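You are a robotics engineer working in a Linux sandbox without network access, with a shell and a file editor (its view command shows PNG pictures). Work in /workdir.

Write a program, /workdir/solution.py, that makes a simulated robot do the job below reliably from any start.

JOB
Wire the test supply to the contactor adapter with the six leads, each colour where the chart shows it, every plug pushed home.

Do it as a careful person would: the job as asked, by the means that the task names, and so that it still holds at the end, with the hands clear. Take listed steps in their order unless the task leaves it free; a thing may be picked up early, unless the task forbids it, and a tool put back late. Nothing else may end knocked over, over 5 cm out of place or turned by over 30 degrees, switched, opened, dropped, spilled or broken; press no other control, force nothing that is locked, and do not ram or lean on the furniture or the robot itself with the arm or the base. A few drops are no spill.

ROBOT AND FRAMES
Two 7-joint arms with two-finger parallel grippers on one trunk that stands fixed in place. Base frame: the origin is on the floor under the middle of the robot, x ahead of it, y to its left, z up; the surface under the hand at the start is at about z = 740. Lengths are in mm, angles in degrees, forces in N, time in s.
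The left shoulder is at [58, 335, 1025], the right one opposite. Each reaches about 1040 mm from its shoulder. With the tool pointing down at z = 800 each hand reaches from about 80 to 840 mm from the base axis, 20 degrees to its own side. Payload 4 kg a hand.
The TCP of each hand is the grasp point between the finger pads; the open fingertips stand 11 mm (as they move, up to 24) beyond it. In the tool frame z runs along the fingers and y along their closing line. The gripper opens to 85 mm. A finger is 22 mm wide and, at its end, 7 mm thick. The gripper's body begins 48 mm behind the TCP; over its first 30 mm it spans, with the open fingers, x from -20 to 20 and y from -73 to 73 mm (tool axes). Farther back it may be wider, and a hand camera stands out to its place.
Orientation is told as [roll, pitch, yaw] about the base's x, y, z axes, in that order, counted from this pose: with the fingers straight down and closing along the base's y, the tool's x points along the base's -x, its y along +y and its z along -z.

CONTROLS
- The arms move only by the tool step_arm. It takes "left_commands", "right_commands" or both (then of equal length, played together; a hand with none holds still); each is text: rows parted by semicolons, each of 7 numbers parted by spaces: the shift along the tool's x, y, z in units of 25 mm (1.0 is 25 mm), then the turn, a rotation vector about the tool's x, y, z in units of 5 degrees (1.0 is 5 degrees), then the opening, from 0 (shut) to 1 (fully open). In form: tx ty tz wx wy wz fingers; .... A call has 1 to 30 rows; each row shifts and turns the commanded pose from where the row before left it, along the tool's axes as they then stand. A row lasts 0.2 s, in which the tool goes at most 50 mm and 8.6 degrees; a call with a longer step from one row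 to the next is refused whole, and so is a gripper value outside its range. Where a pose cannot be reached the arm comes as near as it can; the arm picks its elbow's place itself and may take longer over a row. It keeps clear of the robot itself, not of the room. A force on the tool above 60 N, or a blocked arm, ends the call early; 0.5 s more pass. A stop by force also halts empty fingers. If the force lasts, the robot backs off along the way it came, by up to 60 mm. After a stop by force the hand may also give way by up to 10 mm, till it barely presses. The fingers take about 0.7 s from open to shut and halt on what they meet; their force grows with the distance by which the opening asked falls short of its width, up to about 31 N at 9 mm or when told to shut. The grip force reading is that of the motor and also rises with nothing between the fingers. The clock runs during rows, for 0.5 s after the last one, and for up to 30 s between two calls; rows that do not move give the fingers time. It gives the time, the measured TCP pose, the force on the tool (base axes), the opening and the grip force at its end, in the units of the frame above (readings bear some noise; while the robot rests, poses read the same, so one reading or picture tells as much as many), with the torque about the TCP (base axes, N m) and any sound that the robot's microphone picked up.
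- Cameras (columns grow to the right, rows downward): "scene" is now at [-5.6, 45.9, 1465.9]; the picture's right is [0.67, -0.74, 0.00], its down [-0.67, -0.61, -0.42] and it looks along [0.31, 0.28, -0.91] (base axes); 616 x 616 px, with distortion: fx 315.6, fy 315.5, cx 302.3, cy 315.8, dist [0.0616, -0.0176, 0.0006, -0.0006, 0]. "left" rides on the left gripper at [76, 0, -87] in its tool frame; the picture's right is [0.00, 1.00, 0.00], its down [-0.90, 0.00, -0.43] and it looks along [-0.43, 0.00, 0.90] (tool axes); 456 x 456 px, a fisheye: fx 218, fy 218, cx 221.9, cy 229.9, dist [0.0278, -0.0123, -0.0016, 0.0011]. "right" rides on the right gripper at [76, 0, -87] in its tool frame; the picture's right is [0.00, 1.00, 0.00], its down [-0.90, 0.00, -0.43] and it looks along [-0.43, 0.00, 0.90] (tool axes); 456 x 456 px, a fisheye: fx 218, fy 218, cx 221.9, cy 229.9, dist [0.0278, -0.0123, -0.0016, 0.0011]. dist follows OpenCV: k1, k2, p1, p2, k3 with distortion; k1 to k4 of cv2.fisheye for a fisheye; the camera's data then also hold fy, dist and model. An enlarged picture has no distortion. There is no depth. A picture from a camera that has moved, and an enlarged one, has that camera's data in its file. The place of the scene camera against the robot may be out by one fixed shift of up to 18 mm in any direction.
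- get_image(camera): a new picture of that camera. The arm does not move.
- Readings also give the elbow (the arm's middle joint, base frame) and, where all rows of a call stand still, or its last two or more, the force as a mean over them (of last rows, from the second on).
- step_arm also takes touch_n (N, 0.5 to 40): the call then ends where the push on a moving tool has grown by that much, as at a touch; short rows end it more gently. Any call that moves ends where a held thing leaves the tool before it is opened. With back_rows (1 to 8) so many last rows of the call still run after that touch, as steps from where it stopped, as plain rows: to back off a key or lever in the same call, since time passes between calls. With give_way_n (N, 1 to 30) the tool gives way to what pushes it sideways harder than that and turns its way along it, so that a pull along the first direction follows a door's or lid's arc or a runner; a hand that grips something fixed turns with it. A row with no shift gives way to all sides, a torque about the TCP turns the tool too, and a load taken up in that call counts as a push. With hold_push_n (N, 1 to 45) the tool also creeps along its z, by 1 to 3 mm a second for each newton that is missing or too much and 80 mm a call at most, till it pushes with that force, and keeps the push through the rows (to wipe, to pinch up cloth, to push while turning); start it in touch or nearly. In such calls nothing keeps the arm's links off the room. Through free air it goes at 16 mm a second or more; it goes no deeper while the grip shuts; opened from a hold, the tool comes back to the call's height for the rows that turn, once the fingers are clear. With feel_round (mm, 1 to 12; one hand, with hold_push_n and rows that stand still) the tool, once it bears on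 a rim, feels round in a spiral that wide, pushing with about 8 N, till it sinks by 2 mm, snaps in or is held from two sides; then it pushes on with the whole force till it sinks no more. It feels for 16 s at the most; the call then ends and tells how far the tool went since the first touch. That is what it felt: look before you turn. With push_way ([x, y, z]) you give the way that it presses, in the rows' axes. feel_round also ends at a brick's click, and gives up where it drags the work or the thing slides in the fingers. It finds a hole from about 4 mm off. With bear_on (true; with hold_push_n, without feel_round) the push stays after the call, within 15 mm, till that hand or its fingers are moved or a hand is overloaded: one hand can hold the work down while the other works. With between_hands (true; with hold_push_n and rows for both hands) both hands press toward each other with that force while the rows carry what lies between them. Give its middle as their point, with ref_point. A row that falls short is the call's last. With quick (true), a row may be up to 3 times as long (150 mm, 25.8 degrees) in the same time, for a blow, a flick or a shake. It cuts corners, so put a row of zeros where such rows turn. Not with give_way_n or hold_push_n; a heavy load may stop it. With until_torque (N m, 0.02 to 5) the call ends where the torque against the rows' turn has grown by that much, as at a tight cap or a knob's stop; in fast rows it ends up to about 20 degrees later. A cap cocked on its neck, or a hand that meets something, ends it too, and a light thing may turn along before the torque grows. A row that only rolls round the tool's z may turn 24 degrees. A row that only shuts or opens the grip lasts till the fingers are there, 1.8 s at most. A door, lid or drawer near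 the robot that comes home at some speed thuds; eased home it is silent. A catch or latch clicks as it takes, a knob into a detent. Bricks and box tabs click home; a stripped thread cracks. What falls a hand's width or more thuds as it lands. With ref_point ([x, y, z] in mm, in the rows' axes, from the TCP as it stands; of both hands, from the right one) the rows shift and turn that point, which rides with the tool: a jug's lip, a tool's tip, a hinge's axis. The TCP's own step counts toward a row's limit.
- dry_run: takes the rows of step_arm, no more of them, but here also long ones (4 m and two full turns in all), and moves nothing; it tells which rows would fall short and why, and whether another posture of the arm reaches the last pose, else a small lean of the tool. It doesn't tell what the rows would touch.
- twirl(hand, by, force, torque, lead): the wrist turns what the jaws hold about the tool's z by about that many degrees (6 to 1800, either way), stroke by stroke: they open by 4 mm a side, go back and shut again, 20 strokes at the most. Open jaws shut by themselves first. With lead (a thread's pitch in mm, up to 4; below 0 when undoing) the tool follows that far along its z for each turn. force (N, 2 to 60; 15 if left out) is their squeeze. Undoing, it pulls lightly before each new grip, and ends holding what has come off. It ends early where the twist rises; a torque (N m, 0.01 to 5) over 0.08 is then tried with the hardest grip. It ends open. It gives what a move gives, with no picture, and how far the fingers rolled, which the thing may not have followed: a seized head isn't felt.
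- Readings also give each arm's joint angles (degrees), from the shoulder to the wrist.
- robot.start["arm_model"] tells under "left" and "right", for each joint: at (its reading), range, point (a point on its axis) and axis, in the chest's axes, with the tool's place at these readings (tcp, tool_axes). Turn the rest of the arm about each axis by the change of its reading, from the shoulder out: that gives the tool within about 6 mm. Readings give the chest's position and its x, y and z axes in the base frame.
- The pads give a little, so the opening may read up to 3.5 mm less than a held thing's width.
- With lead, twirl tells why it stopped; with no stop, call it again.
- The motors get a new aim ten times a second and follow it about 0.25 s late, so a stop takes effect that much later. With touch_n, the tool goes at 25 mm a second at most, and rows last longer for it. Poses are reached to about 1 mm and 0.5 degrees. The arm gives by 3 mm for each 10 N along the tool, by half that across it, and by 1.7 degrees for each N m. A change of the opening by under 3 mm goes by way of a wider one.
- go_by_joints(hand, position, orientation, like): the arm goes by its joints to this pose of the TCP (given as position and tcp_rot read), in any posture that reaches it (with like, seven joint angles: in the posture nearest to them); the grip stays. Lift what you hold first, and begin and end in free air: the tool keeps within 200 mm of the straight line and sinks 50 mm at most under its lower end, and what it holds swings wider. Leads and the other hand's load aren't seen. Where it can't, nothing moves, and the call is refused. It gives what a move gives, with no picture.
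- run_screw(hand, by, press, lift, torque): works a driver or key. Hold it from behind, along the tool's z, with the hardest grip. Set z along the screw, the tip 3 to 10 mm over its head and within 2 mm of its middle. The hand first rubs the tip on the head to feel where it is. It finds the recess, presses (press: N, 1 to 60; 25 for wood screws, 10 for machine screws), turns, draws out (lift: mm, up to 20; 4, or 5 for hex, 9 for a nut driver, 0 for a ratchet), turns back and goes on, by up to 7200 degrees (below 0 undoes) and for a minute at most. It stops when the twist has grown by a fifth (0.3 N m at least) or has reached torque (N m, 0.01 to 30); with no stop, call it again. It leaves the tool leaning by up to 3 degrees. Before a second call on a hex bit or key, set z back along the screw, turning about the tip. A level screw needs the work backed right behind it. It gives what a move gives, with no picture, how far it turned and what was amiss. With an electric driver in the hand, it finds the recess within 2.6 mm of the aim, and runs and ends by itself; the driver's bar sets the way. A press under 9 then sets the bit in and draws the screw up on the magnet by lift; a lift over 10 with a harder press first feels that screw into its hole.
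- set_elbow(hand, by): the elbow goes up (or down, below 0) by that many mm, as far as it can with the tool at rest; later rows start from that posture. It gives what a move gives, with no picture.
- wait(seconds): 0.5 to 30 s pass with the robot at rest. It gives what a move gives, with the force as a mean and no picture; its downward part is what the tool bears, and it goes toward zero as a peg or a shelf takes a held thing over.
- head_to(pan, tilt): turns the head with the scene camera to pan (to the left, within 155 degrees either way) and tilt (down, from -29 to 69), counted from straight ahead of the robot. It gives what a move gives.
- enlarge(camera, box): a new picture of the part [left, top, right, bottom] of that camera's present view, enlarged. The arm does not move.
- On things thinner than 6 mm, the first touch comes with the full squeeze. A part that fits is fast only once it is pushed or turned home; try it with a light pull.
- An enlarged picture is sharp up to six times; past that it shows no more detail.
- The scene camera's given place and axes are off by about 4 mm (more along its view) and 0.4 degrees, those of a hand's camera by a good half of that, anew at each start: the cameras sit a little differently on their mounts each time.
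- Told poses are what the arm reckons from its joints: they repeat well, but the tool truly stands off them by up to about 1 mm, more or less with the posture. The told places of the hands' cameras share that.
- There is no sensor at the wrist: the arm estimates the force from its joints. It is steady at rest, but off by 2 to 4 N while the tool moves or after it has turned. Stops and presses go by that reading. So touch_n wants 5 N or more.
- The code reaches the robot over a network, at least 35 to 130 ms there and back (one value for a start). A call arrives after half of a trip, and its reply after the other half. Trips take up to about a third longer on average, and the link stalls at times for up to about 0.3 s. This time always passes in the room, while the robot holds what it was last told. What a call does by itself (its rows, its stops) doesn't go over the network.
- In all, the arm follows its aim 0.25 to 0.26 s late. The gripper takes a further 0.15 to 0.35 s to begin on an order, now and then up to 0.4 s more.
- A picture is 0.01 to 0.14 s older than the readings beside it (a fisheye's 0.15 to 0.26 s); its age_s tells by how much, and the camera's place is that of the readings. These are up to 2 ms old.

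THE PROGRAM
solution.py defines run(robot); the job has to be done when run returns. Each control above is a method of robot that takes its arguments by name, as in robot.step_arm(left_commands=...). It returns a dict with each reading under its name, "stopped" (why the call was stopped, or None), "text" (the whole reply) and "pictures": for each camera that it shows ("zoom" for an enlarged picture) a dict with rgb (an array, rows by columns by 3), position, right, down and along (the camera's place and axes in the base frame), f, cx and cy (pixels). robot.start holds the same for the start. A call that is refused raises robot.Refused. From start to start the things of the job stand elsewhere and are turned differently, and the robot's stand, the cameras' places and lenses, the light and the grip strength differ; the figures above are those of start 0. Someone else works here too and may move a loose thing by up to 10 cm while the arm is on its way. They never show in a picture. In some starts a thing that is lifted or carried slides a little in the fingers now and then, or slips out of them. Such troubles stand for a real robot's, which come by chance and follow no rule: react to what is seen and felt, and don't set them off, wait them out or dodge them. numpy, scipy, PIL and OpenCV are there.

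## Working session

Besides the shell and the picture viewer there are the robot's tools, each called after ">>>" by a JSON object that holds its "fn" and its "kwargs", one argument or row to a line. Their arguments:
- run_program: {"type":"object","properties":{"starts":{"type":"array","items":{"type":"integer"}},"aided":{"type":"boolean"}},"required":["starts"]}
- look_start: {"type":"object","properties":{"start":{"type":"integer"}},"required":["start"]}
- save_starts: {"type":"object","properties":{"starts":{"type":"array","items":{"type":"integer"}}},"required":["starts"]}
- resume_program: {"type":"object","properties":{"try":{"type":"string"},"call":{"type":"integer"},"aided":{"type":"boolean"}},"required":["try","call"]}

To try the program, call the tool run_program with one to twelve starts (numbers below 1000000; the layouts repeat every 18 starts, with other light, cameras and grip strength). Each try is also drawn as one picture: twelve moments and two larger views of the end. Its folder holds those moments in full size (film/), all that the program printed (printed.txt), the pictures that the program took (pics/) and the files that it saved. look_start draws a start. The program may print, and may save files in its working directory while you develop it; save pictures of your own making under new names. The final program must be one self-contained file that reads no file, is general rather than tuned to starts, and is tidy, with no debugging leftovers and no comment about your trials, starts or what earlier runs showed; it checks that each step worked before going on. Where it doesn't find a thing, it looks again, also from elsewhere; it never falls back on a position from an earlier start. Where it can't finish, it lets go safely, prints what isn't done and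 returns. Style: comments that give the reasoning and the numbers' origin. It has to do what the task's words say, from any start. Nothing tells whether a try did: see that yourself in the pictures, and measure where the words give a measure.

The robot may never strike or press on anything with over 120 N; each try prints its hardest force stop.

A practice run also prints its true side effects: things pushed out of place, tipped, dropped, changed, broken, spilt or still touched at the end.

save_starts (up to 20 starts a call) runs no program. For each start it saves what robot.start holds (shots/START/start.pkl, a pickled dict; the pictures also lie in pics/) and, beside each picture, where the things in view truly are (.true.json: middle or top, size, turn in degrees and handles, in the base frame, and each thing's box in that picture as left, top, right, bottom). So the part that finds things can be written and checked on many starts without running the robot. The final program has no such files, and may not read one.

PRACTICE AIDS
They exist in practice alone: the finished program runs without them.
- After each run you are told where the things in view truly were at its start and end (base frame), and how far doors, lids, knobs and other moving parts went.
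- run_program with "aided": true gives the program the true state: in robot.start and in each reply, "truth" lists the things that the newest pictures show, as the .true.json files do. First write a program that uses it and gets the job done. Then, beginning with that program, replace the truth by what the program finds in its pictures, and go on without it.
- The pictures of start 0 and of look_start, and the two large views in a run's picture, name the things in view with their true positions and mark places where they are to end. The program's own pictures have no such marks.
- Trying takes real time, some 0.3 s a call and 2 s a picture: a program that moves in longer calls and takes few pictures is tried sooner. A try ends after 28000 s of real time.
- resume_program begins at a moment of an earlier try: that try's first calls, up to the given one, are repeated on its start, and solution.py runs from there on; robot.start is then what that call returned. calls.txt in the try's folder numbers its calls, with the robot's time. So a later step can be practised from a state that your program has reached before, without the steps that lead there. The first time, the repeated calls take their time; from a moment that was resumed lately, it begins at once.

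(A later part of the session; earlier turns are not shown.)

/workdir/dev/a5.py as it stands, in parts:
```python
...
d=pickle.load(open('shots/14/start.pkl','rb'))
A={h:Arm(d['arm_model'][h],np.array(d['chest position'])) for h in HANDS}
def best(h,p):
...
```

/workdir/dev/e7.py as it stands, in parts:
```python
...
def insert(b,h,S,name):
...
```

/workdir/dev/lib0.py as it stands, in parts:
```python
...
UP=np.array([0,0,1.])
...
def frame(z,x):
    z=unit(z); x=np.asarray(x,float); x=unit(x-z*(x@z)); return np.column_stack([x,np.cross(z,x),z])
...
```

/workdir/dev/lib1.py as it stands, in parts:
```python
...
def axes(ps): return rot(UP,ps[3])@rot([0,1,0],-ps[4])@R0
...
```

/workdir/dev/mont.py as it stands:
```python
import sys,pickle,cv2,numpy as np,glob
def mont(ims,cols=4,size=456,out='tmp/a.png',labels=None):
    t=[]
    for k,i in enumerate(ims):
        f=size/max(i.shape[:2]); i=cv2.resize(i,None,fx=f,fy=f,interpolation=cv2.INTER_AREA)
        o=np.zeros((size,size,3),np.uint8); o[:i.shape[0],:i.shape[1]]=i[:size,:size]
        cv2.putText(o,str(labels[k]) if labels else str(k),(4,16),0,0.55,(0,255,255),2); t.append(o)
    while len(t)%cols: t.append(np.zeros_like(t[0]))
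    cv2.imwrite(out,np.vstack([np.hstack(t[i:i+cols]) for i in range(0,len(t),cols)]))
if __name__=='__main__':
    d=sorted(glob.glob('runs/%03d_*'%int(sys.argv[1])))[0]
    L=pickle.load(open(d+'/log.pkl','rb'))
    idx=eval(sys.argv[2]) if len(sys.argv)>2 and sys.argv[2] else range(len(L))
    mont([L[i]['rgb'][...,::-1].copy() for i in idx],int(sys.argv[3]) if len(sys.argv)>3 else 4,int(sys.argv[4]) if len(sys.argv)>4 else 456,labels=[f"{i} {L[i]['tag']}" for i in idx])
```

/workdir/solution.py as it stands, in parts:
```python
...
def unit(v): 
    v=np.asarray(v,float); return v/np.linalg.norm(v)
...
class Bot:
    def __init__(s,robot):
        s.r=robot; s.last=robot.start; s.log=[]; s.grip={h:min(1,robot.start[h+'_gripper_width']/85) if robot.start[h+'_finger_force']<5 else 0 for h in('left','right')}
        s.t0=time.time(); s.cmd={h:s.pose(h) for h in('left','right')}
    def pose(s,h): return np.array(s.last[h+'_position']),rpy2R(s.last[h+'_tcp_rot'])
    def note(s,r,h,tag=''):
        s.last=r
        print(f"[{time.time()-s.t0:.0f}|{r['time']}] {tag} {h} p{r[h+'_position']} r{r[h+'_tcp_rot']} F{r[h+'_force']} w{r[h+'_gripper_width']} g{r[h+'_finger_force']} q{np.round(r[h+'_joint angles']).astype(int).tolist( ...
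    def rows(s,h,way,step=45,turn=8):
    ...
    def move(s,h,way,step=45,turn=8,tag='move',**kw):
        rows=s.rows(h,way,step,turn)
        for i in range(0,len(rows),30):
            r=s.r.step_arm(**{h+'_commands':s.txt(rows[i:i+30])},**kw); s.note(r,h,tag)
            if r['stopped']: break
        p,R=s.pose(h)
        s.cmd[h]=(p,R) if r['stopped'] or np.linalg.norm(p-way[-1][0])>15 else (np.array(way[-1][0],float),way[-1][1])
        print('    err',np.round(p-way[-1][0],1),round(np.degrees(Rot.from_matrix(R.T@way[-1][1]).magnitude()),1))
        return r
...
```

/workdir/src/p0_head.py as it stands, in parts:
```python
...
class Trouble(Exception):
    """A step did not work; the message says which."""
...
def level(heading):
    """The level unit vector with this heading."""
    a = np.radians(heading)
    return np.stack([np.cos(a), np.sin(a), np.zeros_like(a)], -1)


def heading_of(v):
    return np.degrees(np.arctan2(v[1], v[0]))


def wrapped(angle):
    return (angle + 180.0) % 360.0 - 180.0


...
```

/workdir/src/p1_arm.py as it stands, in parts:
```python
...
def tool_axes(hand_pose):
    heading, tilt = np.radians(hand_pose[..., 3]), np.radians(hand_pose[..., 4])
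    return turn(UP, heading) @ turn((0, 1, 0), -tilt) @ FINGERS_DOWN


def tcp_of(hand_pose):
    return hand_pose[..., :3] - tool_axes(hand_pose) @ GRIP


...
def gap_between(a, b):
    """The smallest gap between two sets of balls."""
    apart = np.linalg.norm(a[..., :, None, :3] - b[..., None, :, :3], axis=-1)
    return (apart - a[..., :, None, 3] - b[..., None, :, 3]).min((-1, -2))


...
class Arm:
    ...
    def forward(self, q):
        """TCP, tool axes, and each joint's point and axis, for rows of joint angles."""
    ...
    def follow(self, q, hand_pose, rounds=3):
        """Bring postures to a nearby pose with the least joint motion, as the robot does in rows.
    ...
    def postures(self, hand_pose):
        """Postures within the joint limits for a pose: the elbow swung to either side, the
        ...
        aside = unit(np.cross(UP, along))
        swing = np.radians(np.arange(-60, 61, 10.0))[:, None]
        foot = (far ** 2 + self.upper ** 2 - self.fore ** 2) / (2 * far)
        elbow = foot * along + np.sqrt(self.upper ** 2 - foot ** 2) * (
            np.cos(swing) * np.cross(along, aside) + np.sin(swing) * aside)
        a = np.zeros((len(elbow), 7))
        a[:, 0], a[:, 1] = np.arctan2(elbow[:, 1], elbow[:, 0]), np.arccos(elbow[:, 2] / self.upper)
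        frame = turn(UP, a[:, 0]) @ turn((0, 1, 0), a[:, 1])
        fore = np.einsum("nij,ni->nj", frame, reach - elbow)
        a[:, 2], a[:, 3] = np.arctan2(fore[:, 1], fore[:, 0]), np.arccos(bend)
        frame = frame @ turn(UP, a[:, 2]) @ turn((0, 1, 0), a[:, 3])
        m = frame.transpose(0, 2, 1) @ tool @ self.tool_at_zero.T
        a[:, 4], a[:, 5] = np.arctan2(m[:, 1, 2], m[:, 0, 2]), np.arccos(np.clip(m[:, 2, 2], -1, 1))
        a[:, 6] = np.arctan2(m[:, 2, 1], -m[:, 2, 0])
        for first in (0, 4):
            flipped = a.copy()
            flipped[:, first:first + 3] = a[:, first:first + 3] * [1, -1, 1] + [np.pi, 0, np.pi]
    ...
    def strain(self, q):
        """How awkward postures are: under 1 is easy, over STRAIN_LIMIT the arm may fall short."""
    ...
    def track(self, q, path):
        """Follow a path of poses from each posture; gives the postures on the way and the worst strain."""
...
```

```bash
cd /workdir; cat > src/p3_view.py <<'EOF'
# --------------------------------------------------------------------------- pictures

class View:
    """A picture with its camera: maps between pixels and the base frame."""

    def __init__(self, picture):
        self.rgb = picture["rgb"]
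        self.place = np.array(picture["position"], float)
        self.axes = np.column_stack([picture["right"], picture["down"], picture["along"]])
        self.focal = np.array([picture["f"], picture.get("fy", picture["f"])])
        self.centre = np.array([picture["cx"], picture["cy"]])
        self.lens, self.dist = picture.get("model"), picture.get("dist")

    def pixels(self, points):
        c = (np.asarray(points, float) - self.place) @ self.axes
        x, y, z = c[..., 0], c[..., 1], c[..., 2]
        k = self.dist
        if self.lens == "fisheye":
            r = np.hypot(x, y) + 1e-9
            t = np.arctan2(r, z)
            scale = t * (1 + k[0] * t ** 2 + k[1] * t ** 4 + k[2] * t ** 6 + k[3] * t ** 8) / r
            x, y = x * scale, y * scale
        else:
            x, y = x / np.maximum(z, 1e-3), y / np.maximum(z, 1e-3)
            if k is not None:
                r2 = np.minimum(x * x + y * y, 4.0)      # the polynomial folds back beyond the corners
                scale = 1 + k[0] * r2 + k[1] * r2 ** 2 + k[4] * r2 ** 3
                x, y = (x * scale + 2 * k[2] * x * y + k[3] * (r2 + 2 * x * x),
                        y * scale + k[2] * (r2 + 2 * y * y) + 2 * k[3] * x * y)
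        return np.stack([x, y], -1) * self.focal + self.centre

    def shows(self, points, margin=2):
        uv = self.pixels(points)
        return ((uv > margin) & (uv < np.array(self.rgb.shape[1::-1]) - 1 - margin)).all(-1)

    def sample(self, points, image=None):
        """The colour (or that of another image of the same size) at points of the base frame."""
        image = self.rgb.astype(np.float32) if image is None else image
        uv = self.pixels(points).astype(np.float32)
        flat = uv.reshape(-1, 2)
        padded = np.zeros((-(-len(flat) // 1024) * 1024, 2), np.float32)     # remap wants a modest 2-D map
        padded[:len(flat)] = flat
        found = cv2.remap(image, padded.reshape(-1, 1024, 2), None, cv2.INTER_LINEAR,
                          borderMode=cv2.BORDER_REPLICATE)
        return found.reshape(len(padded), -1)[:len(flat)].reshape(*uv.shape[:-1], *image.shape[2:])

    def log_colours(self, blur=0.8):
        """Logarithms of the colours: their differences do not depend on light or colour cast."""
        return np.log(cv2.GaussianBlur(self.rgb.astype(np.float32), (0, 0), blur) + 12)

    def scale_at(self, point):
        """Pixels per mm."""
        return self.focal[0] / ((point - self.place) @ self.axes[:, 2])


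def level_grid(centre, reach, step):
    """Points of a level square about a centre, as an array of rows and columns."""
    offsets = np.arange(-reach, reach + step / 2, step)
    x, y = np.meshgrid(offsets, offsets)
    return np.stack([x, y, np.zeros_like(x)], -1) + centre


def peaks(score, apart, count):
    """Indices of the highest local maxima."""
    found = np.argwhere(score == ndimage.maximum_filter(score, apart))
    return found[np.argsort(-score[tuple(found.T)])[:count]]


def moved(image, by):
    """The image sampled at each pixel plus an offset (columns, rows)."""
    return cv2.warpAffine(image, np.float32([[1, 0, -by[0]], [0, 1, -by[1]]]), image.shape[1::-1],
                          borderMode=cv2.BORDER_REPLICATE)


EOF
cat > src/p4_box.py <<'EOF'
# --------------------------------------------------------------------------- boxes and chart

# Both boxes are 220 x 100 x 45 with two rows of three sockets, each in a black ring.
SOCKET_Z = TABLE_Z + 45.0
RING_INNER, RING_OUTER = 4.5, 8.0
# (toward the chart, to the left) from the middle of a box's sockets, in the chart's reading order
SOCKET_GRID = np.array([(back, left) for back in (25.0, -25.0) for left in (42.0, 0.0, -42.0)])


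class Panel:
    """One box's field of sockets; its heading points from the front of the bench to the chart."""

    def __init__(self, middle, heading):
        self.middle, self.heading = np.array([middle[0], middle[1], SOCKET_Z]), heading
        self.axes = np.array([level(heading), level(heading + 90), UP])
        self.sockets = self.middle + SOCKET_GRID @ self.axes[:2]

    def point(self, back, left, up=0.0):
        return self.middle + np.array([back, left, up]) @ self.axes

    def local(self, points):
        return (points - self.middle) @ self.axes.T


def match_panels(response, grid, count, spare=0):
    """The best places for the socket pattern in a map of how socket-like each spot is.

    A place scores as its worst socket, after leaving out `spare` that may be hidden.
    """
    step = grid[0, 1, 0] - grid[0, 0, 0]
    headings = np.arange(-90, 90, 3.0)
    best, best_heading = np.full(response.shape, -np.inf), np.zeros(response.shape)
    for heading in headings:
        spots = np.sort([moved(response, s[:2] / step) for s in Panel((0, 0), heading).sockets], 0)
        score = 0.7 * spots[spare] + 0.3 * spots.mean(0)
        best_heading[score > best] = heading
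        best = np.maximum(best, score)
    return [(best[r, c], Panel(grid[r, c], best_heading[r, c])) for r, c in peaks(best, int(100 / step), count)]


def spot_panels(view):
    """Likely places of a panel in a wide picture, where a socket is only a dark dot."""
    grid = level_grid([600, 0, SOCKET_Z], 720, 3.0)[:, 90:-60]
    light = view.sample(grid, view.log_colours(0.3)).mean(2)
    dot = cv2.GaussianBlur(light, (0, 0), 1.0)
    around = [moved(dot, 6 * level(a)[:2]) for a in np.arange(0, 360, 45.0)]
    response = np.where(view.shows(grid), np.sort(around, 0)[2] - dot, 0)
    return [panel for _, panel in match_panels(np.clip(response, -0.3, 0.3).astype(np.float32), grid, 6)]


def ring_likeness(view, grid):
    """How well the socket's ring pattern fits at each spot of a level grid (a correlation, up to 1)."""
    step = grid[0, 1, 0] - grid[0, 0, 0]
    half = int(round(10.5 / step))
    r = np.linalg.norm(level_grid(np.zeros(3), half * step, step), axis=2)

    def inside(radius):
        return np.clip((radius - r) / (1.5 * step) + 0.5, 0, 1)

    pattern = 1 - inside(RING_OUTER) + 0.8 * (inside(RING_INNER) - inside(2.0))
    light = view.sample(grid).mean(2)
    light = cv2.copyMakeBorder(light, half, half, half, half, cv2.BORDER_REPLICATE)
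    fit = cv2.matchTemplate(light, pattern.astype(np.float32), cv2.TM_CCOEFF_NORMED)
    return np.where(view.shows(grid), fit, 0).astype(np.float32)


def find_panels(view, near):
    """The supply's and the adapter's panel in an enlarged picture, or None."""
    grid = level_grid(near, 260, 1.0)
    likeness = ring_likeness(view, grid)
    found = match_panels(cv2.dilate(likeness, np.ones((3, 3))), grid, 2)
    if min(score for score, _ in found) < 0.45:
        return None
    a, b = (panel for _, panel in found)
    if not 130 < np.linalg.norm(a.middle - b.middle) < 260:
        return None
    panels = []
    for panel in (a, b):
        # The robot stands in front of the bench, so "toward the chart" is away from it.
        panel = Panel(panel.middle, wrapped(panel.heading + 180 * (level(panel.heading) @ panel.middle < 0)))
        rings = []
        for socket in panel.sockets:
            patch = level_grid(socket, 15, 0.5)
            rings.append(patch[tuple(peaks(ring_likeness(view, patch), 9, 1)[0])])
        offsets = panel.local(np.array(rings))[:, :2]
        twist = np.angle(np.sum((offsets @ [1, 1j]) * (SOCKET_GRID @ [1, -1j])), deg=True)
        panels.append(Panel(np.mean(rings, 0), panel.heading + twist))
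    return sorted(panels, key=lambda panel: -panel.middle @ panels[0].axes[1])


EOF
cat > dev/env.py <<'EOF'
import pickle,time,glob,json,sys
for f in sorted(glob.glob('src/p*.py')): exec(compile(open(f).read(),f,'exec'))
sys.path.insert(0,'dev')
from mont import mont
np.set_printoptions(precision=1,suppress=True,linewidth=220)
def shot(s): return pickle.load(open(f'shots/{s}/start.pkl','rb'))
def log(n,s=None): return pickle.load(open(glob.glob('runs/%03d_start%s/log.pkl'%(n,'*' if s is None else s))[0],'rb'))
EOF
cat > dev/a6.py <<'EOF'
exec(open('dev/env.py').read())
for s in range(18):
    t=time.time(); P=spot_panels(View(shot(s)['pictures']['scene']))
    print(s,[(int(p.middle[0]),int(p.middle[1]),int(p.heading)) for p in P[:4]],round(time.time()-t,1))
S=[r['pictures']['zoom'] for r in pickle.load(open('runs/002_start14/out.pkl','rb'))]
for p in find_panels(View(S[0]),np.array([520,0,785.])): print(p.middle,p.heading)
EOF
python3 dev/a6.py
```

```text
0 [(543, 273, 0), (546, 273, -3), (543, 432, 3), (537, 435, 3)] 0.7
1 [(753, 63, -51), (639, -45, -45), (642, -48, -45), (639, -48, -45)] 0.7
2 [(753, -66, -45), (645, -186, -51), (645, -183, -45), (753, -69, -45)] 0.7
3 [(540, 222, -3), (543, 222, 0), (543, 219, 0), (531, 381, -3)] 0.7
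4 [(639, -186, -45), (642, -186, -45), (750, -75, -45), (963, -399, -45)] 0.7
5 [(603, -222, -45), (600, -225, -45), (603, -225, -45), (711, -102, -48)] 0.7
6 [(696, -72, -45), (699, -72, -45), (696, -69, -45), (726, -45, -45)] 0.7
7 [(615, -228, -45), (717, -108, -48), (357, -219, 42), (549, -288, -45)] 0.7
8 [(645, -192, -45), (756, -81, -45), (579, -249, -45), (489, 39, 45)] 0.6
9 [(588, -141, -45), (588, -138, -45), (591, -138, -45), (708, -39, -45)] 0.7
10 [(729, -48, -45), (732, -48, -45), (729, -45, -45), (615, -144, -45)] 0.7
11 [(639, -81, 0), (639, -78, 0), (639, -84, 0), (624, 69, 0)] 0.7
12 [(723, -180, -45), (612, -294, -45), (321, -276, 51), (957, -510, -81)] 0.7
13 [(639, 78, 0), (639, 75, 0), (642, -78, 0), (1041, -141, 3)] 0.7
14 [(537, 69, 0), (546, -48, 0), (549, -45, 0), (549, -84, 0)] 0.7
15 [(606, -225, -45), (630, -201, -45), (603, -225, -45), (606, -228, -45)] 0.7
16 [(558, -87, 0), (558, -51, 0), (558, 66, 0), (555, 66, 0)] 0.7
17 [(645, -249, -45), (642, -246, -45), (645, -246, -45), (642, -249, -45)] 0.7Traceback (most recent call last):
  File "/workdir/dev/a6.py", line 6, in <module>
    for p in find_panels(View(S[0]),np.array([520,0,785.])): print(p.middle,p.heading)
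             ~~~~~~~~~~~^^^^^^^^^^^^^^^^^^^^^^^^^^^^^^^^^^^
TypeError: 'NoneType' object is not iterable
```

```bash
cd /workdir; sed -i 's/np.clip(response, -0.3, 0.3).astype(np.float32)/np.tanh(response \/ 0.3).astype(np.float32)/' src/p4_box.py; cat > dev/a6.py <<'EOF'
exec(open('dev/env.py').read())
S=[r['pictures']['zoom'] for r in pickle.load(open('runs/002_start14/out.pkl','rb'))]
grid=level_grid(np.array([520,0,785.]),260,1.)
l=ring_likeness(View(S[0]),grid)
print([(grid[r,c][:2].tolist(),round(float(l[r,c]),2)) for r,c in peaks(l,15,16)])
print([(s,p.middle,p.heading) for s,p in match_panels(cv2.dilate(l, np.ones((3, 3))), grid, 3)])
# ring profile from a close picture
L=log(3); v=View(L[1]); g=level_grid(np.array([502,69.5,785]),14,.1); c=g[tuple(peaks(ring_likeness(v,g),9,1)[0])]
print(c,[(round(r,2),int(v.sample(c+r*level(np.arange(0,360,10.))).mean())) for r in np.arange(0,9.5,.25).tolist()])
EOF
python3 dev/a6.py
```

```text
[([563.0, 112.0], 0.9), ([512.0, 112.0], 0.9), ([520.0, -86.0], 0.89), ([563.0, 69.0], 0.89), ([571.0, -86.0], 0.89), ([520.0, -43.0], 0.89), ([571.0, -129.0], 0.88), ([512.0, 69.0], 0.88), ([571.0, -43.0], 0.88), ([520.0, -129.0], 0.87), ([512.0, 27.0], 0.86), ([563.0, 27.0], 0.86), ([389.0, -240.0], 0.6), ([366.0, 4.0], 0.59), ([369.0, 46.0], 0.58), ([419.0, -52.0], 0.58)]
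[(np.float64(0.8762058615684509), array([545., -86., 785.]), np.float64(0.0)), (np.float64(0.8762058615684509), array([546., -86., 785.]), np.float64(0.0)), (np.float64(0.8648176193237305), array([537.,  70., 785.]), np.float64(0.0))]
[504.2  69.9 785. ] [(0.0, 39), (0.25, 40), (0.5, 40), (0.75, 40), (1.0, 39), (1.25, 39), (1.5, 38), (1.75, 39), (2.0, 51), (2.25, 78), (2.5, 106), (2.75, 121), (3.0, 131), (3.25, 140), (3.5, 144), (3.75, 145), (4.0, 145), (4.25, 145), (4.5, 147), (4.75, 140), (5.0, 105), (5.25, 62), (5.5, 37), (5.75, 33), (6.0, 34), (6.25, 34), (6.5, 34), (6.75, 34), (7.0, 34), (7.25, 34), (7.5, 34), (7.75, 33), (8.0, 34), (8.25, 50), (8.5, 87), (8.75, 128), (9.0, 145), (9.25, 146)]
```

```bash
cd /workdir; python3 - <<'EOF'
s=open('src/p3_view.py').read()
a=s.index('def peaks'); b=s.index('def moved')
s=s[:a]+'''def peaks(score, apart, count):
    """(row, column) of the highest spots of a map that lie some cells apart."""
    score, found = score.astype(float), []
    for _ in range(count):
        r, c = np.unravel_index(score.argmax(), score.shape)
        found.append((r, c))
        score[max(0, r - apart):r + apart + 1, max(0, c - apart):c + apart + 1] = -np.inf
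    return found


'''+s[b:]
open('src/p3_view.py','w').write(s)
s=open('src/p4_box.py').read()
s=s.replace('4.5, 8.0','5.0, 8.5').replace('inside(2.0)','inside(2.3)').replace('10.5 / step','11 / step').replace('int(100 / step)','int(75 / step)')
open('src/p4_box.py','w').write(s)
EOF
cat > src/p2_body.py <<'EOF'
# --------------------------------------------------------------------------- moving and looking

def path_through(poses):
    """Straight moves through poses, in steps of at most 30 mm and 6 degrees."""
    path = [poses[0]]
    for goal in poses[1:]:
        change = change_between(path[-1], goal)
        count = int(np.ceil(max(np.linalg.norm(change[:3]) / 30, np.linalg.norm(change[3:]) / 6, 1)))
        path += list(path[-1] + change * np.linspace(0, 1, count + 1)[1:, None])
    return np.array(path)


def change_between(a, b):
    change = b - a
    change[3] = wrapped(change[3])
    return change


class Body:
    """The robot: keeps its last readings and the pose that each hand was told to take."""

    def __init__(self, robot):
        self.robot, self.reading = robot, robot.start
        chest = np.array(robot.start["chest position"])
        self.arms = {hand: Arm(robot.start["arm_model"][hand], chest) for hand in HANDS}
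        self.aim = {hand: self.pose(hand) for hand in HANDS}
        self.opening = {hand: min(FULL_OPEN, self.width(hand)) for hand in HANDS}
        self.room_gap = lambda balls: (balls[..., 2] - balls[..., 3] - TABLE_Z).min(-1)
        self.lenses, self.mounts = {}, {}
        for camera in ("scene", *HANDS):
            picture = robot.start["pictures"].get(camera) or robot.get_image(camera=camera)["pictures"][camera]
            self.lenses[camera] = View(picture)
        for hand in HANDS:
            tcp, axes = self.tool(hand)
            self.mounts[hand] = ((self.lenses[hand].place - tcp) @ axes, axes.T @ self.lenses[hand].axes)

    # Readings

    def tool(self, hand):
        spin = Rotation.from_euler("xyz", self.reading[hand + "_tcp_rot"], degrees=True)
        return np.array(self.reading[hand + "_position"]), spin.as_matrix() @ FINGERS_DOWN

    def pose(self, hand):
        tcp, axes = self.tool(hand)
        heading = heading_of(axes[:, 1]) - 90
        return pose(tcp + axes @ GRIP, heading, np.degrees(np.arctan2(axes[:, 2] @ level(heading), -axes[2, 2])))

    def joints(self, hand):
        return np.radians([self.reading[hand + "_joint angles"]])

    def force(self, hand):
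        return np.array(self.reading[hand + "_force"])

    def width(self, hand):
        return self.reading[hand + "_gripper_width"]

    # Moves

    def play(self, rows, **options):
        """Send rows of [shift in mm, turn in degrees] with each hand's present opening."""
        commands = {hand + "_commands": ";".join(
            " ".join(f"{v:.5f}" for v in (*row[:3] / 25, *row[3:] / 5, self.opening[hand] / FULL_OPEN))
            for row in rows[hand]) for hand in rows}
        self.reading = self.robot.step_arm(**commands, **options)

    def set_fingers(self, hand, opening):
        self.opening[hand] = opening
        self.play({hand: np.zeros((1, 6))})

    def pause(self, seconds):
        self.reading = self.robot.wait(seconds=seconds)

    def glide(self, goals, seconds=0.2, ease=0.0, rest=0, **options):
        """Move one or both hands straight to their goals; tells whether nothing stopped the move.

        With ease = 1 the speed rises and falls as one smooth wave, which hardly sets a hanging
        plug swinging once the move lasts two of its periods.
        """
        changes = {hand: change_between(self.aim[hand], goal) for hand, goal in goals.items()}
        least = max(max(np.linalg.norm(c[:3]) / 46, np.linalg.norm(c[3:]) / 8.3) for c in changes.values())
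        count = int(max(1, np.ceil(least * (1 + ease)), round(seconds / 0.2)))
        if count + rest > 30:                                        # too long for one call
            halfway = {hand: self.aim[hand] + change / 2 for hand, change in changes.items()}
            return (self.glide(halfway, seconds / 2, ease, **options)
                    and self.glide(goals, seconds / 2, ease, rest, **options))
        share = np.linspace(0, 1, count + 1)
        share -= ease * np.sin(2 * np.pi * share) / (2 * np.pi)
        rows = {}
        for hand, change in changes.items():
            way = self.aim[hand] + change * share[:, None]
            axes = tool_axes(way)
            shifts = np.einsum("nij,ni->nj", axes[:-1], np.diff(tcp_of(way), axis=0))
            turns = Rotation.from_matrix(axes[:-1].transpose(0, 2, 1) @ axes[1:]).as_rotvec(degrees=True)
            rows[hand] = np.vstack([np.hstack([shifts, turns]), np.zeros((rest, 6))])
        self.play(rows, **options)
        stopped = self.reading["stopped"]
        for hand, change in changes.items():
            now = self.pose(hand)
            if stopped:      # the told pose then lies on the line, as far along as the tool got
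                change = change * ((now - self.aim[hand])[:3] @ change[:3]) / (change[:3] @ change[:3] + 1e-9)
            self.aim[hand] = self.aim[hand] + change
            # The arm gives by up to 0.3 mm for each newton; beyond that it has fallen short,
            # and the robot then counts its next rows from where it is.
            miss = change_between(now, self.aim[hand])
            give = 0.3 * np.linalg.norm(self.force(hand))
            if np.linalg.norm(miss[:3]) > 4 + give or np.linalg.norm(miss[3:]) > 2 + give / 3:
                self.aim[hand] = now
                raise Trouble(f"the {hand} arm fell short of its goal")
        return not stopped

    def choose_posture(self, hand, goal, then, later, stray):
        """The best posture for a goal and its cost: easy for the moves that follow, and reached
        by joints without coming near anything or straying far from the straight line."""
        arm, now = self.arms[hand], self.joints(hand)
        q = arm.postures(goal)
        q = np.vstack([arm.track(now, path_through([self.aim[hand], goal]))[0][-1], q[arm.strain(q) < STRAIN_LIMIT]])
        q, _ = arm.follow(q, goal, 6)
        trail, cost = arm.track(q, path_through([goal, *then]))
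        tiebreak = np.abs(q - now).max(1)
        if len(later):
            tiebreak += 0.4 * np.minimum(arm.track(trail[-1], path_through([[goal, *then][-1], *later]))[1], 12)
        other = self.arms[OTHER[hand]].balls(self.joints(OTHER[hand]))[0]
        share = np.linspace(0, 1, 16)[:, None]
        line = tcp_of(self.aim[hand]) + (tcp_of(goal) - tcp_of(self.aim[hand])) * share
        for i in np.flatnonzero(cost < STRAIN_LIMIT):
            way = now + (q[i] - now) * share
            balls = arm.balls(way)
            for gaps, wanted in ((gap_between(balls, np.vstack([other, arm.mast])), 40), (self.room_gap(balls), 30)):
                cost[i] += max(0, min(wanted, gaps[0], max(gaps[-1], 15)) - gaps.min()) / 2
            cost[i] += max(0, np.linalg.norm(arm.forward(way)[0] - line, axis=1).max() - stray) / 5
        best = np.argmin(cost + tiebreak + 100 * (cost >= STRAIN_LIMIT))
        return q[best], cost[best]

    def reach(self, hand, goal, then=(), later=(), stray=150.0):
        """Go by joints to a pose, in a posture that suits the straight moves `then` and, if it can, `later`."""
        q, cost = self.choose_posture(hand, goal, then, later, stray)
        if cost >= STRAIN_LIMIT:
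            raise Trouble(f"the {hand} arm has no free way to its goal")
        if np.allclose(goal, self.aim[hand]) and np.abs(q - self.joints(hand)).max() < np.radians(8):
            return
        orientation = Rotation.from_matrix(tool_axes(goal) @ FINGERS_DOWN).as_euler("xyz", degrees=True)
        try:
            self.reading = self.robot.go_by_joints(hand=hand, position=tcp_of(goal).tolist(),
                                                   orientation=orientation.tolist(), like=np.degrees(q).tolist())
        except self.robot.Refused as refusal:
            raise Trouble(f"the {hand} arm refused a move: {refusal}") from None
        self.aim[hand] = self.pose(hand)
        if np.linalg.norm(self.aim[hand][:3] - goal[:3]) > 4:
            raise Trouble(f"the {hand} arm stopped on its way")
        self.aim[hand] = goal

    # Pictures

    def lens(self, camera):
        """The camera's whole view where it now stands (its picture is an old one)."""
        lens = self.lenses[camera]
        if camera in HANDS:
            (tcp, axes), (place, spin) = self.tool(camera), self.mounts[camera]
            lens.place, lens.axes = tcp + axes @ place, axes @ spin
        return lens

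    def snap(self, camera):
        self.lenses[camera] = View(self.robot.get_image(camera=camera)["pictures"][camera])
        return self.lenses[camera]

    def zoom(self, camera, point, reach):
        """An enlarged picture of what lies within `reach` of a point."""
        lens = self.lens(camera)
        ray = unit(point - lens.place)
        side = unit(np.cross(lens.axes[:, 1], ray))
        rim = lens.pixels(point + reach * np.array([side, -side, np.cross(ray, side), -np.cross(ray, side)]))
        size = lens.rgb.shape[0]
        half = min(np.ptp(rim, axis=0).max() / 2, 0.35 * size)
        middle = np.clip((rim.min(0) + rim.max(0)) / 2, half, size - half)
        box = np.round([*(middle - half), *(middle + half)]).astype(int).tolist()
        return View(self.robot.enlarge(camera=camera, box=box)["pictures"]["zoom"])


EOF
cat > dev/spy.py <<'EOF'
import pickle,time,sys
class Spy:
    """development only: logs calls and pictures"""
    def __init__(s,robot,verbose=True):
        s.r=robot; s.start=robot.start; s.Refused=robot.Refused; s.log=[]; s.t0=time.time(); s.last=robot.start; s.truth=robot.start.get('truth'); s.f=open('trace.txt','w'); s.n=0; s.verbose=verbose
    def __getattr__(s,name):
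        def call(**kw):
            fr=sys._getframe(1); tags=[]
            while fr and len(tags)<2:
                if fr.f_code.co_name not in('play','glide','zoom','snap','<genexpr>','<listcomp>','call'): tags.append(fr.f_code.co_name)
                fr=fr.f_back
            s.n+=1
            r=getattr(s.r,name)(**kw); s.truth=r.get('truth',s.truth)
            line=f"#{s.n} [{time.time()-s.t0:.0f}|{r.get('time',s.last['time'])}] {name[:5]} {'<'.join(tags)}"
            if 'left_position' in r:
                s.last=r
                for h in('left','right'):
                    if h+'_commands' in kw or kw.get('hand')==h:
                        line+=f" | {h[0]} {r[h+'_position']} {np.round(r[h+'_tcp_rot'][1:]).astype(int).tolist()} F{r[h+'_force']} w{r[h+'_gripper_width']} q{np.round(r[h+'_joint angles']).astype(int).tolist()}".replace(', ',',')
                known=('time','left_','right_','chest','head','left joints allow','right joints allow')
                line+=''.join(' !! '+l[:160] for l in r['text'].split('\n') if not l.startswith(known))
            for c,p in r.get('pictures',{}).items():
                p=dict(p); p.update(tag=tags[0],cam=kw.get('camera'),truth=r.get('truth'),state={k:v for k,v in s.last.items() if k not in('pictures','text','truth','arm_model')}); line+=f' pic{len(s.log)}'
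                p['png']=cv2.imencode('.png',p.pop('rgb'))[1]; s.log.append(p)
            s.say(line,s.verbose); return r
        return call
    def say(s,line,show=True):
        print(line,file=s.f,flush=True)
        if show: print(line)
    def plugs(s,name): return [t for t in s.truth or [] if t['name']==name+' plug']
    def tr(s,name): s.say('     '+str([(t['centre'],t.get('tilt')) for t in s.plugs(name)]),s.verbose)
    def save(s): pickle.dump(s.log,open('log.pkl','wb'))
EOF
python3 - <<'EOF'
s=open('/workdir/dev/mont.py').read()
s=s.replace("""    d=sorted(glob.glob('runs/%03d_*'%int(sys.argv[1])))[0]
    L=pickle.load(open(d+'/log.pkl','rb'))""","""    L=log(int(sys.argv[1]))""")
s=s.replace("if __name__","""class Pic(dict):
    def __missing__(s,k):
        if k!='rgb': raise KeyError(k)
        return cv2.imdecode(s['png'],1)
def log(n): return [Pic(p) for p in pickle.load(open(glob.glob('runs/%03d_*/log.pkl'%n)[0],'rb'))]
if __name__""")
open('/workdir/dev/mont.py','w').write(s)
s=open('/workdir/dev/env.py').read()
s=s.replace('import mont','import mont,log'); s=s[:s.index('def log')]
open('/workdir/dev/env.py','w').write(s)
EOF
cat > dev/e9.py <<'EOF'
def run(robot):
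    s=Spy(robot,False)
    try:
        b=Body(s)
        g=spot_panels(b.lenses['scene'])[0]
        P=find_panels(b.zoom('scene',g.middle,260),g.middle)
        O=Panel((P[0].middle+P[1].middle)/2,(P[0].heading+P[1].heading)/2)
        print([(np.round(p.middle[:2]).tolist(),round(p.heading,1)) for p in P])
        az=heading_of(O.middle); goals={}
        for h,sg in(('left',1),('right',-1)):
            C=[pose(r*level(az+sg*a)+1090*UP,hd,0) for r in(480,560,640,720) for a in (45,55) for hd in(-40,0,40)]
            c=[b.arms[h].track(b.joints(h),path_through([b.aim[h],p]))[1][0]+abs(p[3])/200 for p in C]
            goals[h]=C[np.argmin(c)]
        b.glide(goals)
        b.snap('scene')
        b.zoom('scene',O.point(160,0,100),250)
        for v in(230,-10,-250): b.zoom('scene',O.point(-190,v,-40),165)
    finally: s.save()
EOF
cat src/p*.py dev/spy.py dev/e9.py > solution.py
```

```text
(no output)
```

>>> {"fn": "run_program", "kwargs": {
  "starts": [0,12,17,13],
  "aided": true
}}

```text
start 0: the program ran to its end; ended at 6 s after 7 calls; force stops 0; side effects: none; picture: runs/012_start0/film.png
truly, at the start (base frame, mm): red lead middle [300.0, 622.0, 743.0]; red plug middle [409.0, 614.0, 746.0], turned -106.0 degrees; red plug middle [397.0, 572.0, 746.0], turned -106.0 degrees; grey lead middle [313.0, 442.0, 744.0]; grey plug middle [394.0, 522.0, 746.0], turned -56.0 degrees; grey plug middle [411.0, 480.0, 746.0], turned -55.0 degrees; green lead middle [298.0, 381.0, 744.0]; green plug middle [398.0, 426.0, 746.0], turned -77.0 degrees; green plug middle [408.0, 383.0, 746.0], turned -79.0 degrees; brown lead middle [277.0, 279.0, 743.0]; brown plug middle [382.0, 310.0, 746.0], turned -85.0 degrees; brown plug middle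 [386.0, 266.0, 746.0], turned -85.0 degrees; blue lead middle [302.0, 172.0, 743.0]; blue plug middle [405.0, 212.0, 746.0], turned -81.0 degrees; blue plug middle [412.0, 168.0, 746.0], turned -81.0 degrees; black lead middle [253.0, 98.0, 743.0]
truly, at the end (base frame, mm): red lead middle [300.0, 622.0, 743.0]; red plug middle [409.0, 614.0, 746.0], turned -106.0 degrees; red plug middle [397.0, 572.0, 746.0], turned -106.0 degrees; grey lead middle [313.0, 442.0, 744.0]; grey plug middle [394.0, 522.0, 746.0], turned -56.0 degrees; grey plug middle [411.0, 480.0, 746.0], turned -55.0 degrees; green lead middle [298.0, 381.0, 744.0]; green plug middle [398.0, 426.0, 746.0], turned -77.0 degrees; green plug middle [408.0, 383.0, 746.0], turned -79.0 degrees; brown lead middle [277.0, 279.0, 743.0]; brown plug middle [382.0, 310.0, 746.0], turned -85.0 degrees; brown plug middle [386.0, 266.0, 746.0], turned -85.0 degrees; blue lead middle [302.0, 172.0, 743.0]; blue plug middle [405.0, 212.0, 746.0], turned -81.0 degrees; blue plug middle [412.0, 168.0, 746.0], turned -81.0 degrees; black lead middle [253.0, 98.0, 743.0]
[([540.0, 433.0], np.float64(3.5)), ([546.0, 272.0], np.float64(0.0))]

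start 12: the program ran to its end; ended at 5 s after 7 calls; force stops 0; side effects: none; picture: runs/012_start12/film.png
truly, at the start (base frame, mm): red lead middle [604.0, 96.0, 744.0]; red plug middle [708.0, 57.0, 746.0], turned -121.0 degrees; red plug middle [686.0, 27.0, 746.0], turned -121.0 degrees; grey lead middle [542.0, 66.0, 746.0]; grey plug middle [614.0, -11.0, 746.0], turned -150.0 degrees; grey plug middle [583.0, -40.0, 746.0], turned -147.0 degrees; green lead middle [564.0, -23.0, 743.0]; green plug middle [626.0, -113.0, 746.0], turned -157.0 degrees; green plug middle [586.0, -131.0, 746.0], turned -157.0 degrees; brown lead middle [443.0, -68.0, 755.0]; brown plug middle [518.0, -144.0, 746.0], turned -140.0 degrees; brown plug middle [489.0, -165.0, 746.0], turned -122.0 degrees; blue lead middle [414.0, -176.0, 743.0]; blue plug middle [496.0, -248.0, 746.0], turned -139.0 degrees; blue plug middle [461.0, -275.0, 746.0], turned -144.0 degrees; black lead middle [300.0, -269.0, 743.0]
truly, at the end (base frame, mm): red lead middle [604.0, 96.0, 744.0]; red plug middle [708.0, 57.0, 746.0], turned -121.0 degrees; red plug middle [686.0, 27.0, 746.0], turned -121.0 degrees; grey lead middle [542.0, 66.0, 746.0]; grey plug middle [614.0, -11.0, 746.0], turned -150.0 degrees; grey plug middle [583.0, -40.0, 746.0], turned -147.0 degrees; green lead middle [564.0, -23.0, 743.0]; green plug middle [626.0, -113.0, 746.0], turned -157.0 degrees; green plug middle [586.0, -131.0, 746.0], turned -157.0 degrees; brown lead middle [443.0, -68.0, 755.0]; brown plug middle [518.0, -144.0, 746.0], turned -140.0 degrees; brown plug middle [489.0, -165.0, 746.0], turned -122.0 degrees; blue lead middle [414.0, -176.0, 743.0]; blue plug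 middle [496.0, -248.0, 746.0], turned -139.0 degrees; blue plug middle [461.0, -275.0, 746.0], turned -144.0 degrees; black lead middle [300.0, -269.0, 743.0]
[([722.0, -183.0], np.float64(-45.2)), ([612.0, -292.0], np.float64(-45.0))]

start 17: the program ran to its end; ended at 6 s after 7 calls; force stops 0; side effects: none; picture: runs/012_start17/film.png
truly, at the start (base frame, mm): red lead middle [589.0, 137.0, 743.0]; red plug middle [681.0, 78.0, 746.0], turned -134.0 degrees; red plug middle [651.0, 47.0, 746.0], turned -134.0 degrees; grey lead middle [655.0, 78.0, 744.0]; grey plug middle [736.0, 6.0, 746.0], turned -144.0 degrees; grey plug middle [700.0, -19.0, 746.0], turned -144.0 degrees; green lead middle [547.0, -38.0, 743.0]; green plug middle [646.0, -84.0, 746.0], turned -126.0 degrees; green plug middle [620.0, -120.0, 746.0], turned -126.0 degrees; brown lead middle [491.0, -65.0, 743.0]; brown plug middle [581.0, -127.0, 746.0], turned -136.0 degrees; brown plug middle [550.0, -158.0, 746.0], turned -136.0 degrees; blue lead middle [384.0, -132.0, 743.0]; blue plug middle [483.0, -179.0, 746.0], turned -127.0 degrees; blue plug middle [456.0, -214.0, 746.0], turned -127.0 degrees; black lead middle [337.0, -246.0, 743.0]
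truly, at the end (base frame, mm): red lead middle [589.0, 137.0, 743.0]; red plug middle [681.0, 78.0, 746.0], turned -134.0 degrees; red plug middle [651.0, 47.0, 746.0], turned -134.0 degrees; grey lead middle [655.0, 78.0, 744.0]; grey plug middle [736.0, 6.0, 746.0], turned -144.0 degrees; grey plug middle [700.0, -19.0, 746.0], turned -144.0 degrees; green lead middle [547.0, -38.0, 743.0]; green plug middle [646.0, -84.0, 746.0], turned -126.0 degrees; green plug middle [620.0, -120.0, 746.0], turned -126.0 degrees; brown lead middle [491.0, -65.0, 743.0]; brown plug middle [581.0, -127.0, 746.0], turned -136.0 degrees; brown plug middle [550.0, -158.0, 746.0], turned -136.0 degrees; blue lead middle [384.0, -132.0, 743.0]; blue plug middle [483.0, -179.0, 746.0], turned -127.0 degrees; blue plug middle [456.0, -214.0, 746.0], turned -127.0 degrees; black lead middle [337.0, -246.0, 743.0]
[([762.0, -142.0], np.float64(-44.4)), ([641.0, -248.0], np.float64(-44.9))]

start 13: the program ran to its end; ended at 5 s after 7 calls; force stops 0; side effects: none; picture: runs/012_start13/film.png
truly, at the start (base frame, mm): red lead middle [453.0, 309.0, 743.0]; red plug middle [562.0, 309.0, 746.0], turned -102.0 degrees; red plug middle [553.0, 265.0, 746.0], turned -102.0 degrees; grey lead middle [362.0, 140.0, 743.0]; grey plug middle [469.0, 161.0, 746.0], turned -91.0 degrees; grey plug middle [469.0, 117.0, 746.0], turned -91.0 degrees; green lead middle [408.0, 0.0, 744.0]; green plug middle [509.0, 43.0, 746.0], turned -77.0 degrees; green plug middle [517.0, 0.0, 746.0], turned -77.0 degrees; brown lead middle [400.0, -44.0, 744.0]; brown plug middle [505.0, -45.0, 746.0], turned -105.0 degrees; brown plug middle [506.0, -80.0, 746.0], turned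 -100.0 degrees; blue lead middle [418.0, -133.0, 755.0]; blue plug middle [528.0, -131.0, 746.0], turned 77.0 degrees; blue plug middle [513.0, -171.0, 746.0], turned 5.0 degrees; black lead middle [422.0, -224.0, 743.0]
truly, at the end (base frame, mm): red lead middle [453.0, 309.0, 743.0]; red plug middle [562.0, 309.0, 746.0], turned -102.0 degrees; red plug middle [553.0, 265.0, 746.0], turned -102.0 degrees; grey lead middle [362.0, 140.0, 743.0]; grey plug middle [469.0, 161.0, 746.0], turned -91.0 degrees; grey plug middle [469.0, 117.0, 746.0], turned -91.0 degrees; green lead middle [408.0, 0.0, 744.0]; green plug middle [509.0, 43.0, 746.0], turned -77.0 degrees; green plug middle [517.0, 0.0, 746.0], turned -77.0 degrees; brown lead middle [400.0, -44.0, 744.0]; brown plug middle [505.0, -45.0, 746.0], turned -105.0 degrees; brown plug middle [506.0, -80.0, 746.0], turned -100.0 degrees; blue lead middle [418.0, -133.0, 755.0]; blue plug middle [528.0, -131.0, 746.0], turned 77.0 degrees; blue plug middle [513.0, -171.0, 746.0], turned 5.0 degrees; black lead middle [422.0, -224.0, 743.0]
[([638.0, 74.0], np.float64(0.3)), ([639.0, -79.0], np.float64(0.4))]
```

```bash
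cd /workdir; ls runs; tail -qn1 runs/01[2-5]*/trace.txt
```

```text
002_start14
003_start14
004_start14
005_start14
006_start14
007_start14
008_start14
009_start14
010_start14
011_start14
012_start0
012_start12
012_start13
012_start17
#7 [23|5.4] enlar run<<module> pic5
#7 [18|4.7] enlar run<<module> pic5
#7 [17|4.7] enlar run<<module> pic5
#7 [21|5.0] enlar run<<module> pic5
```

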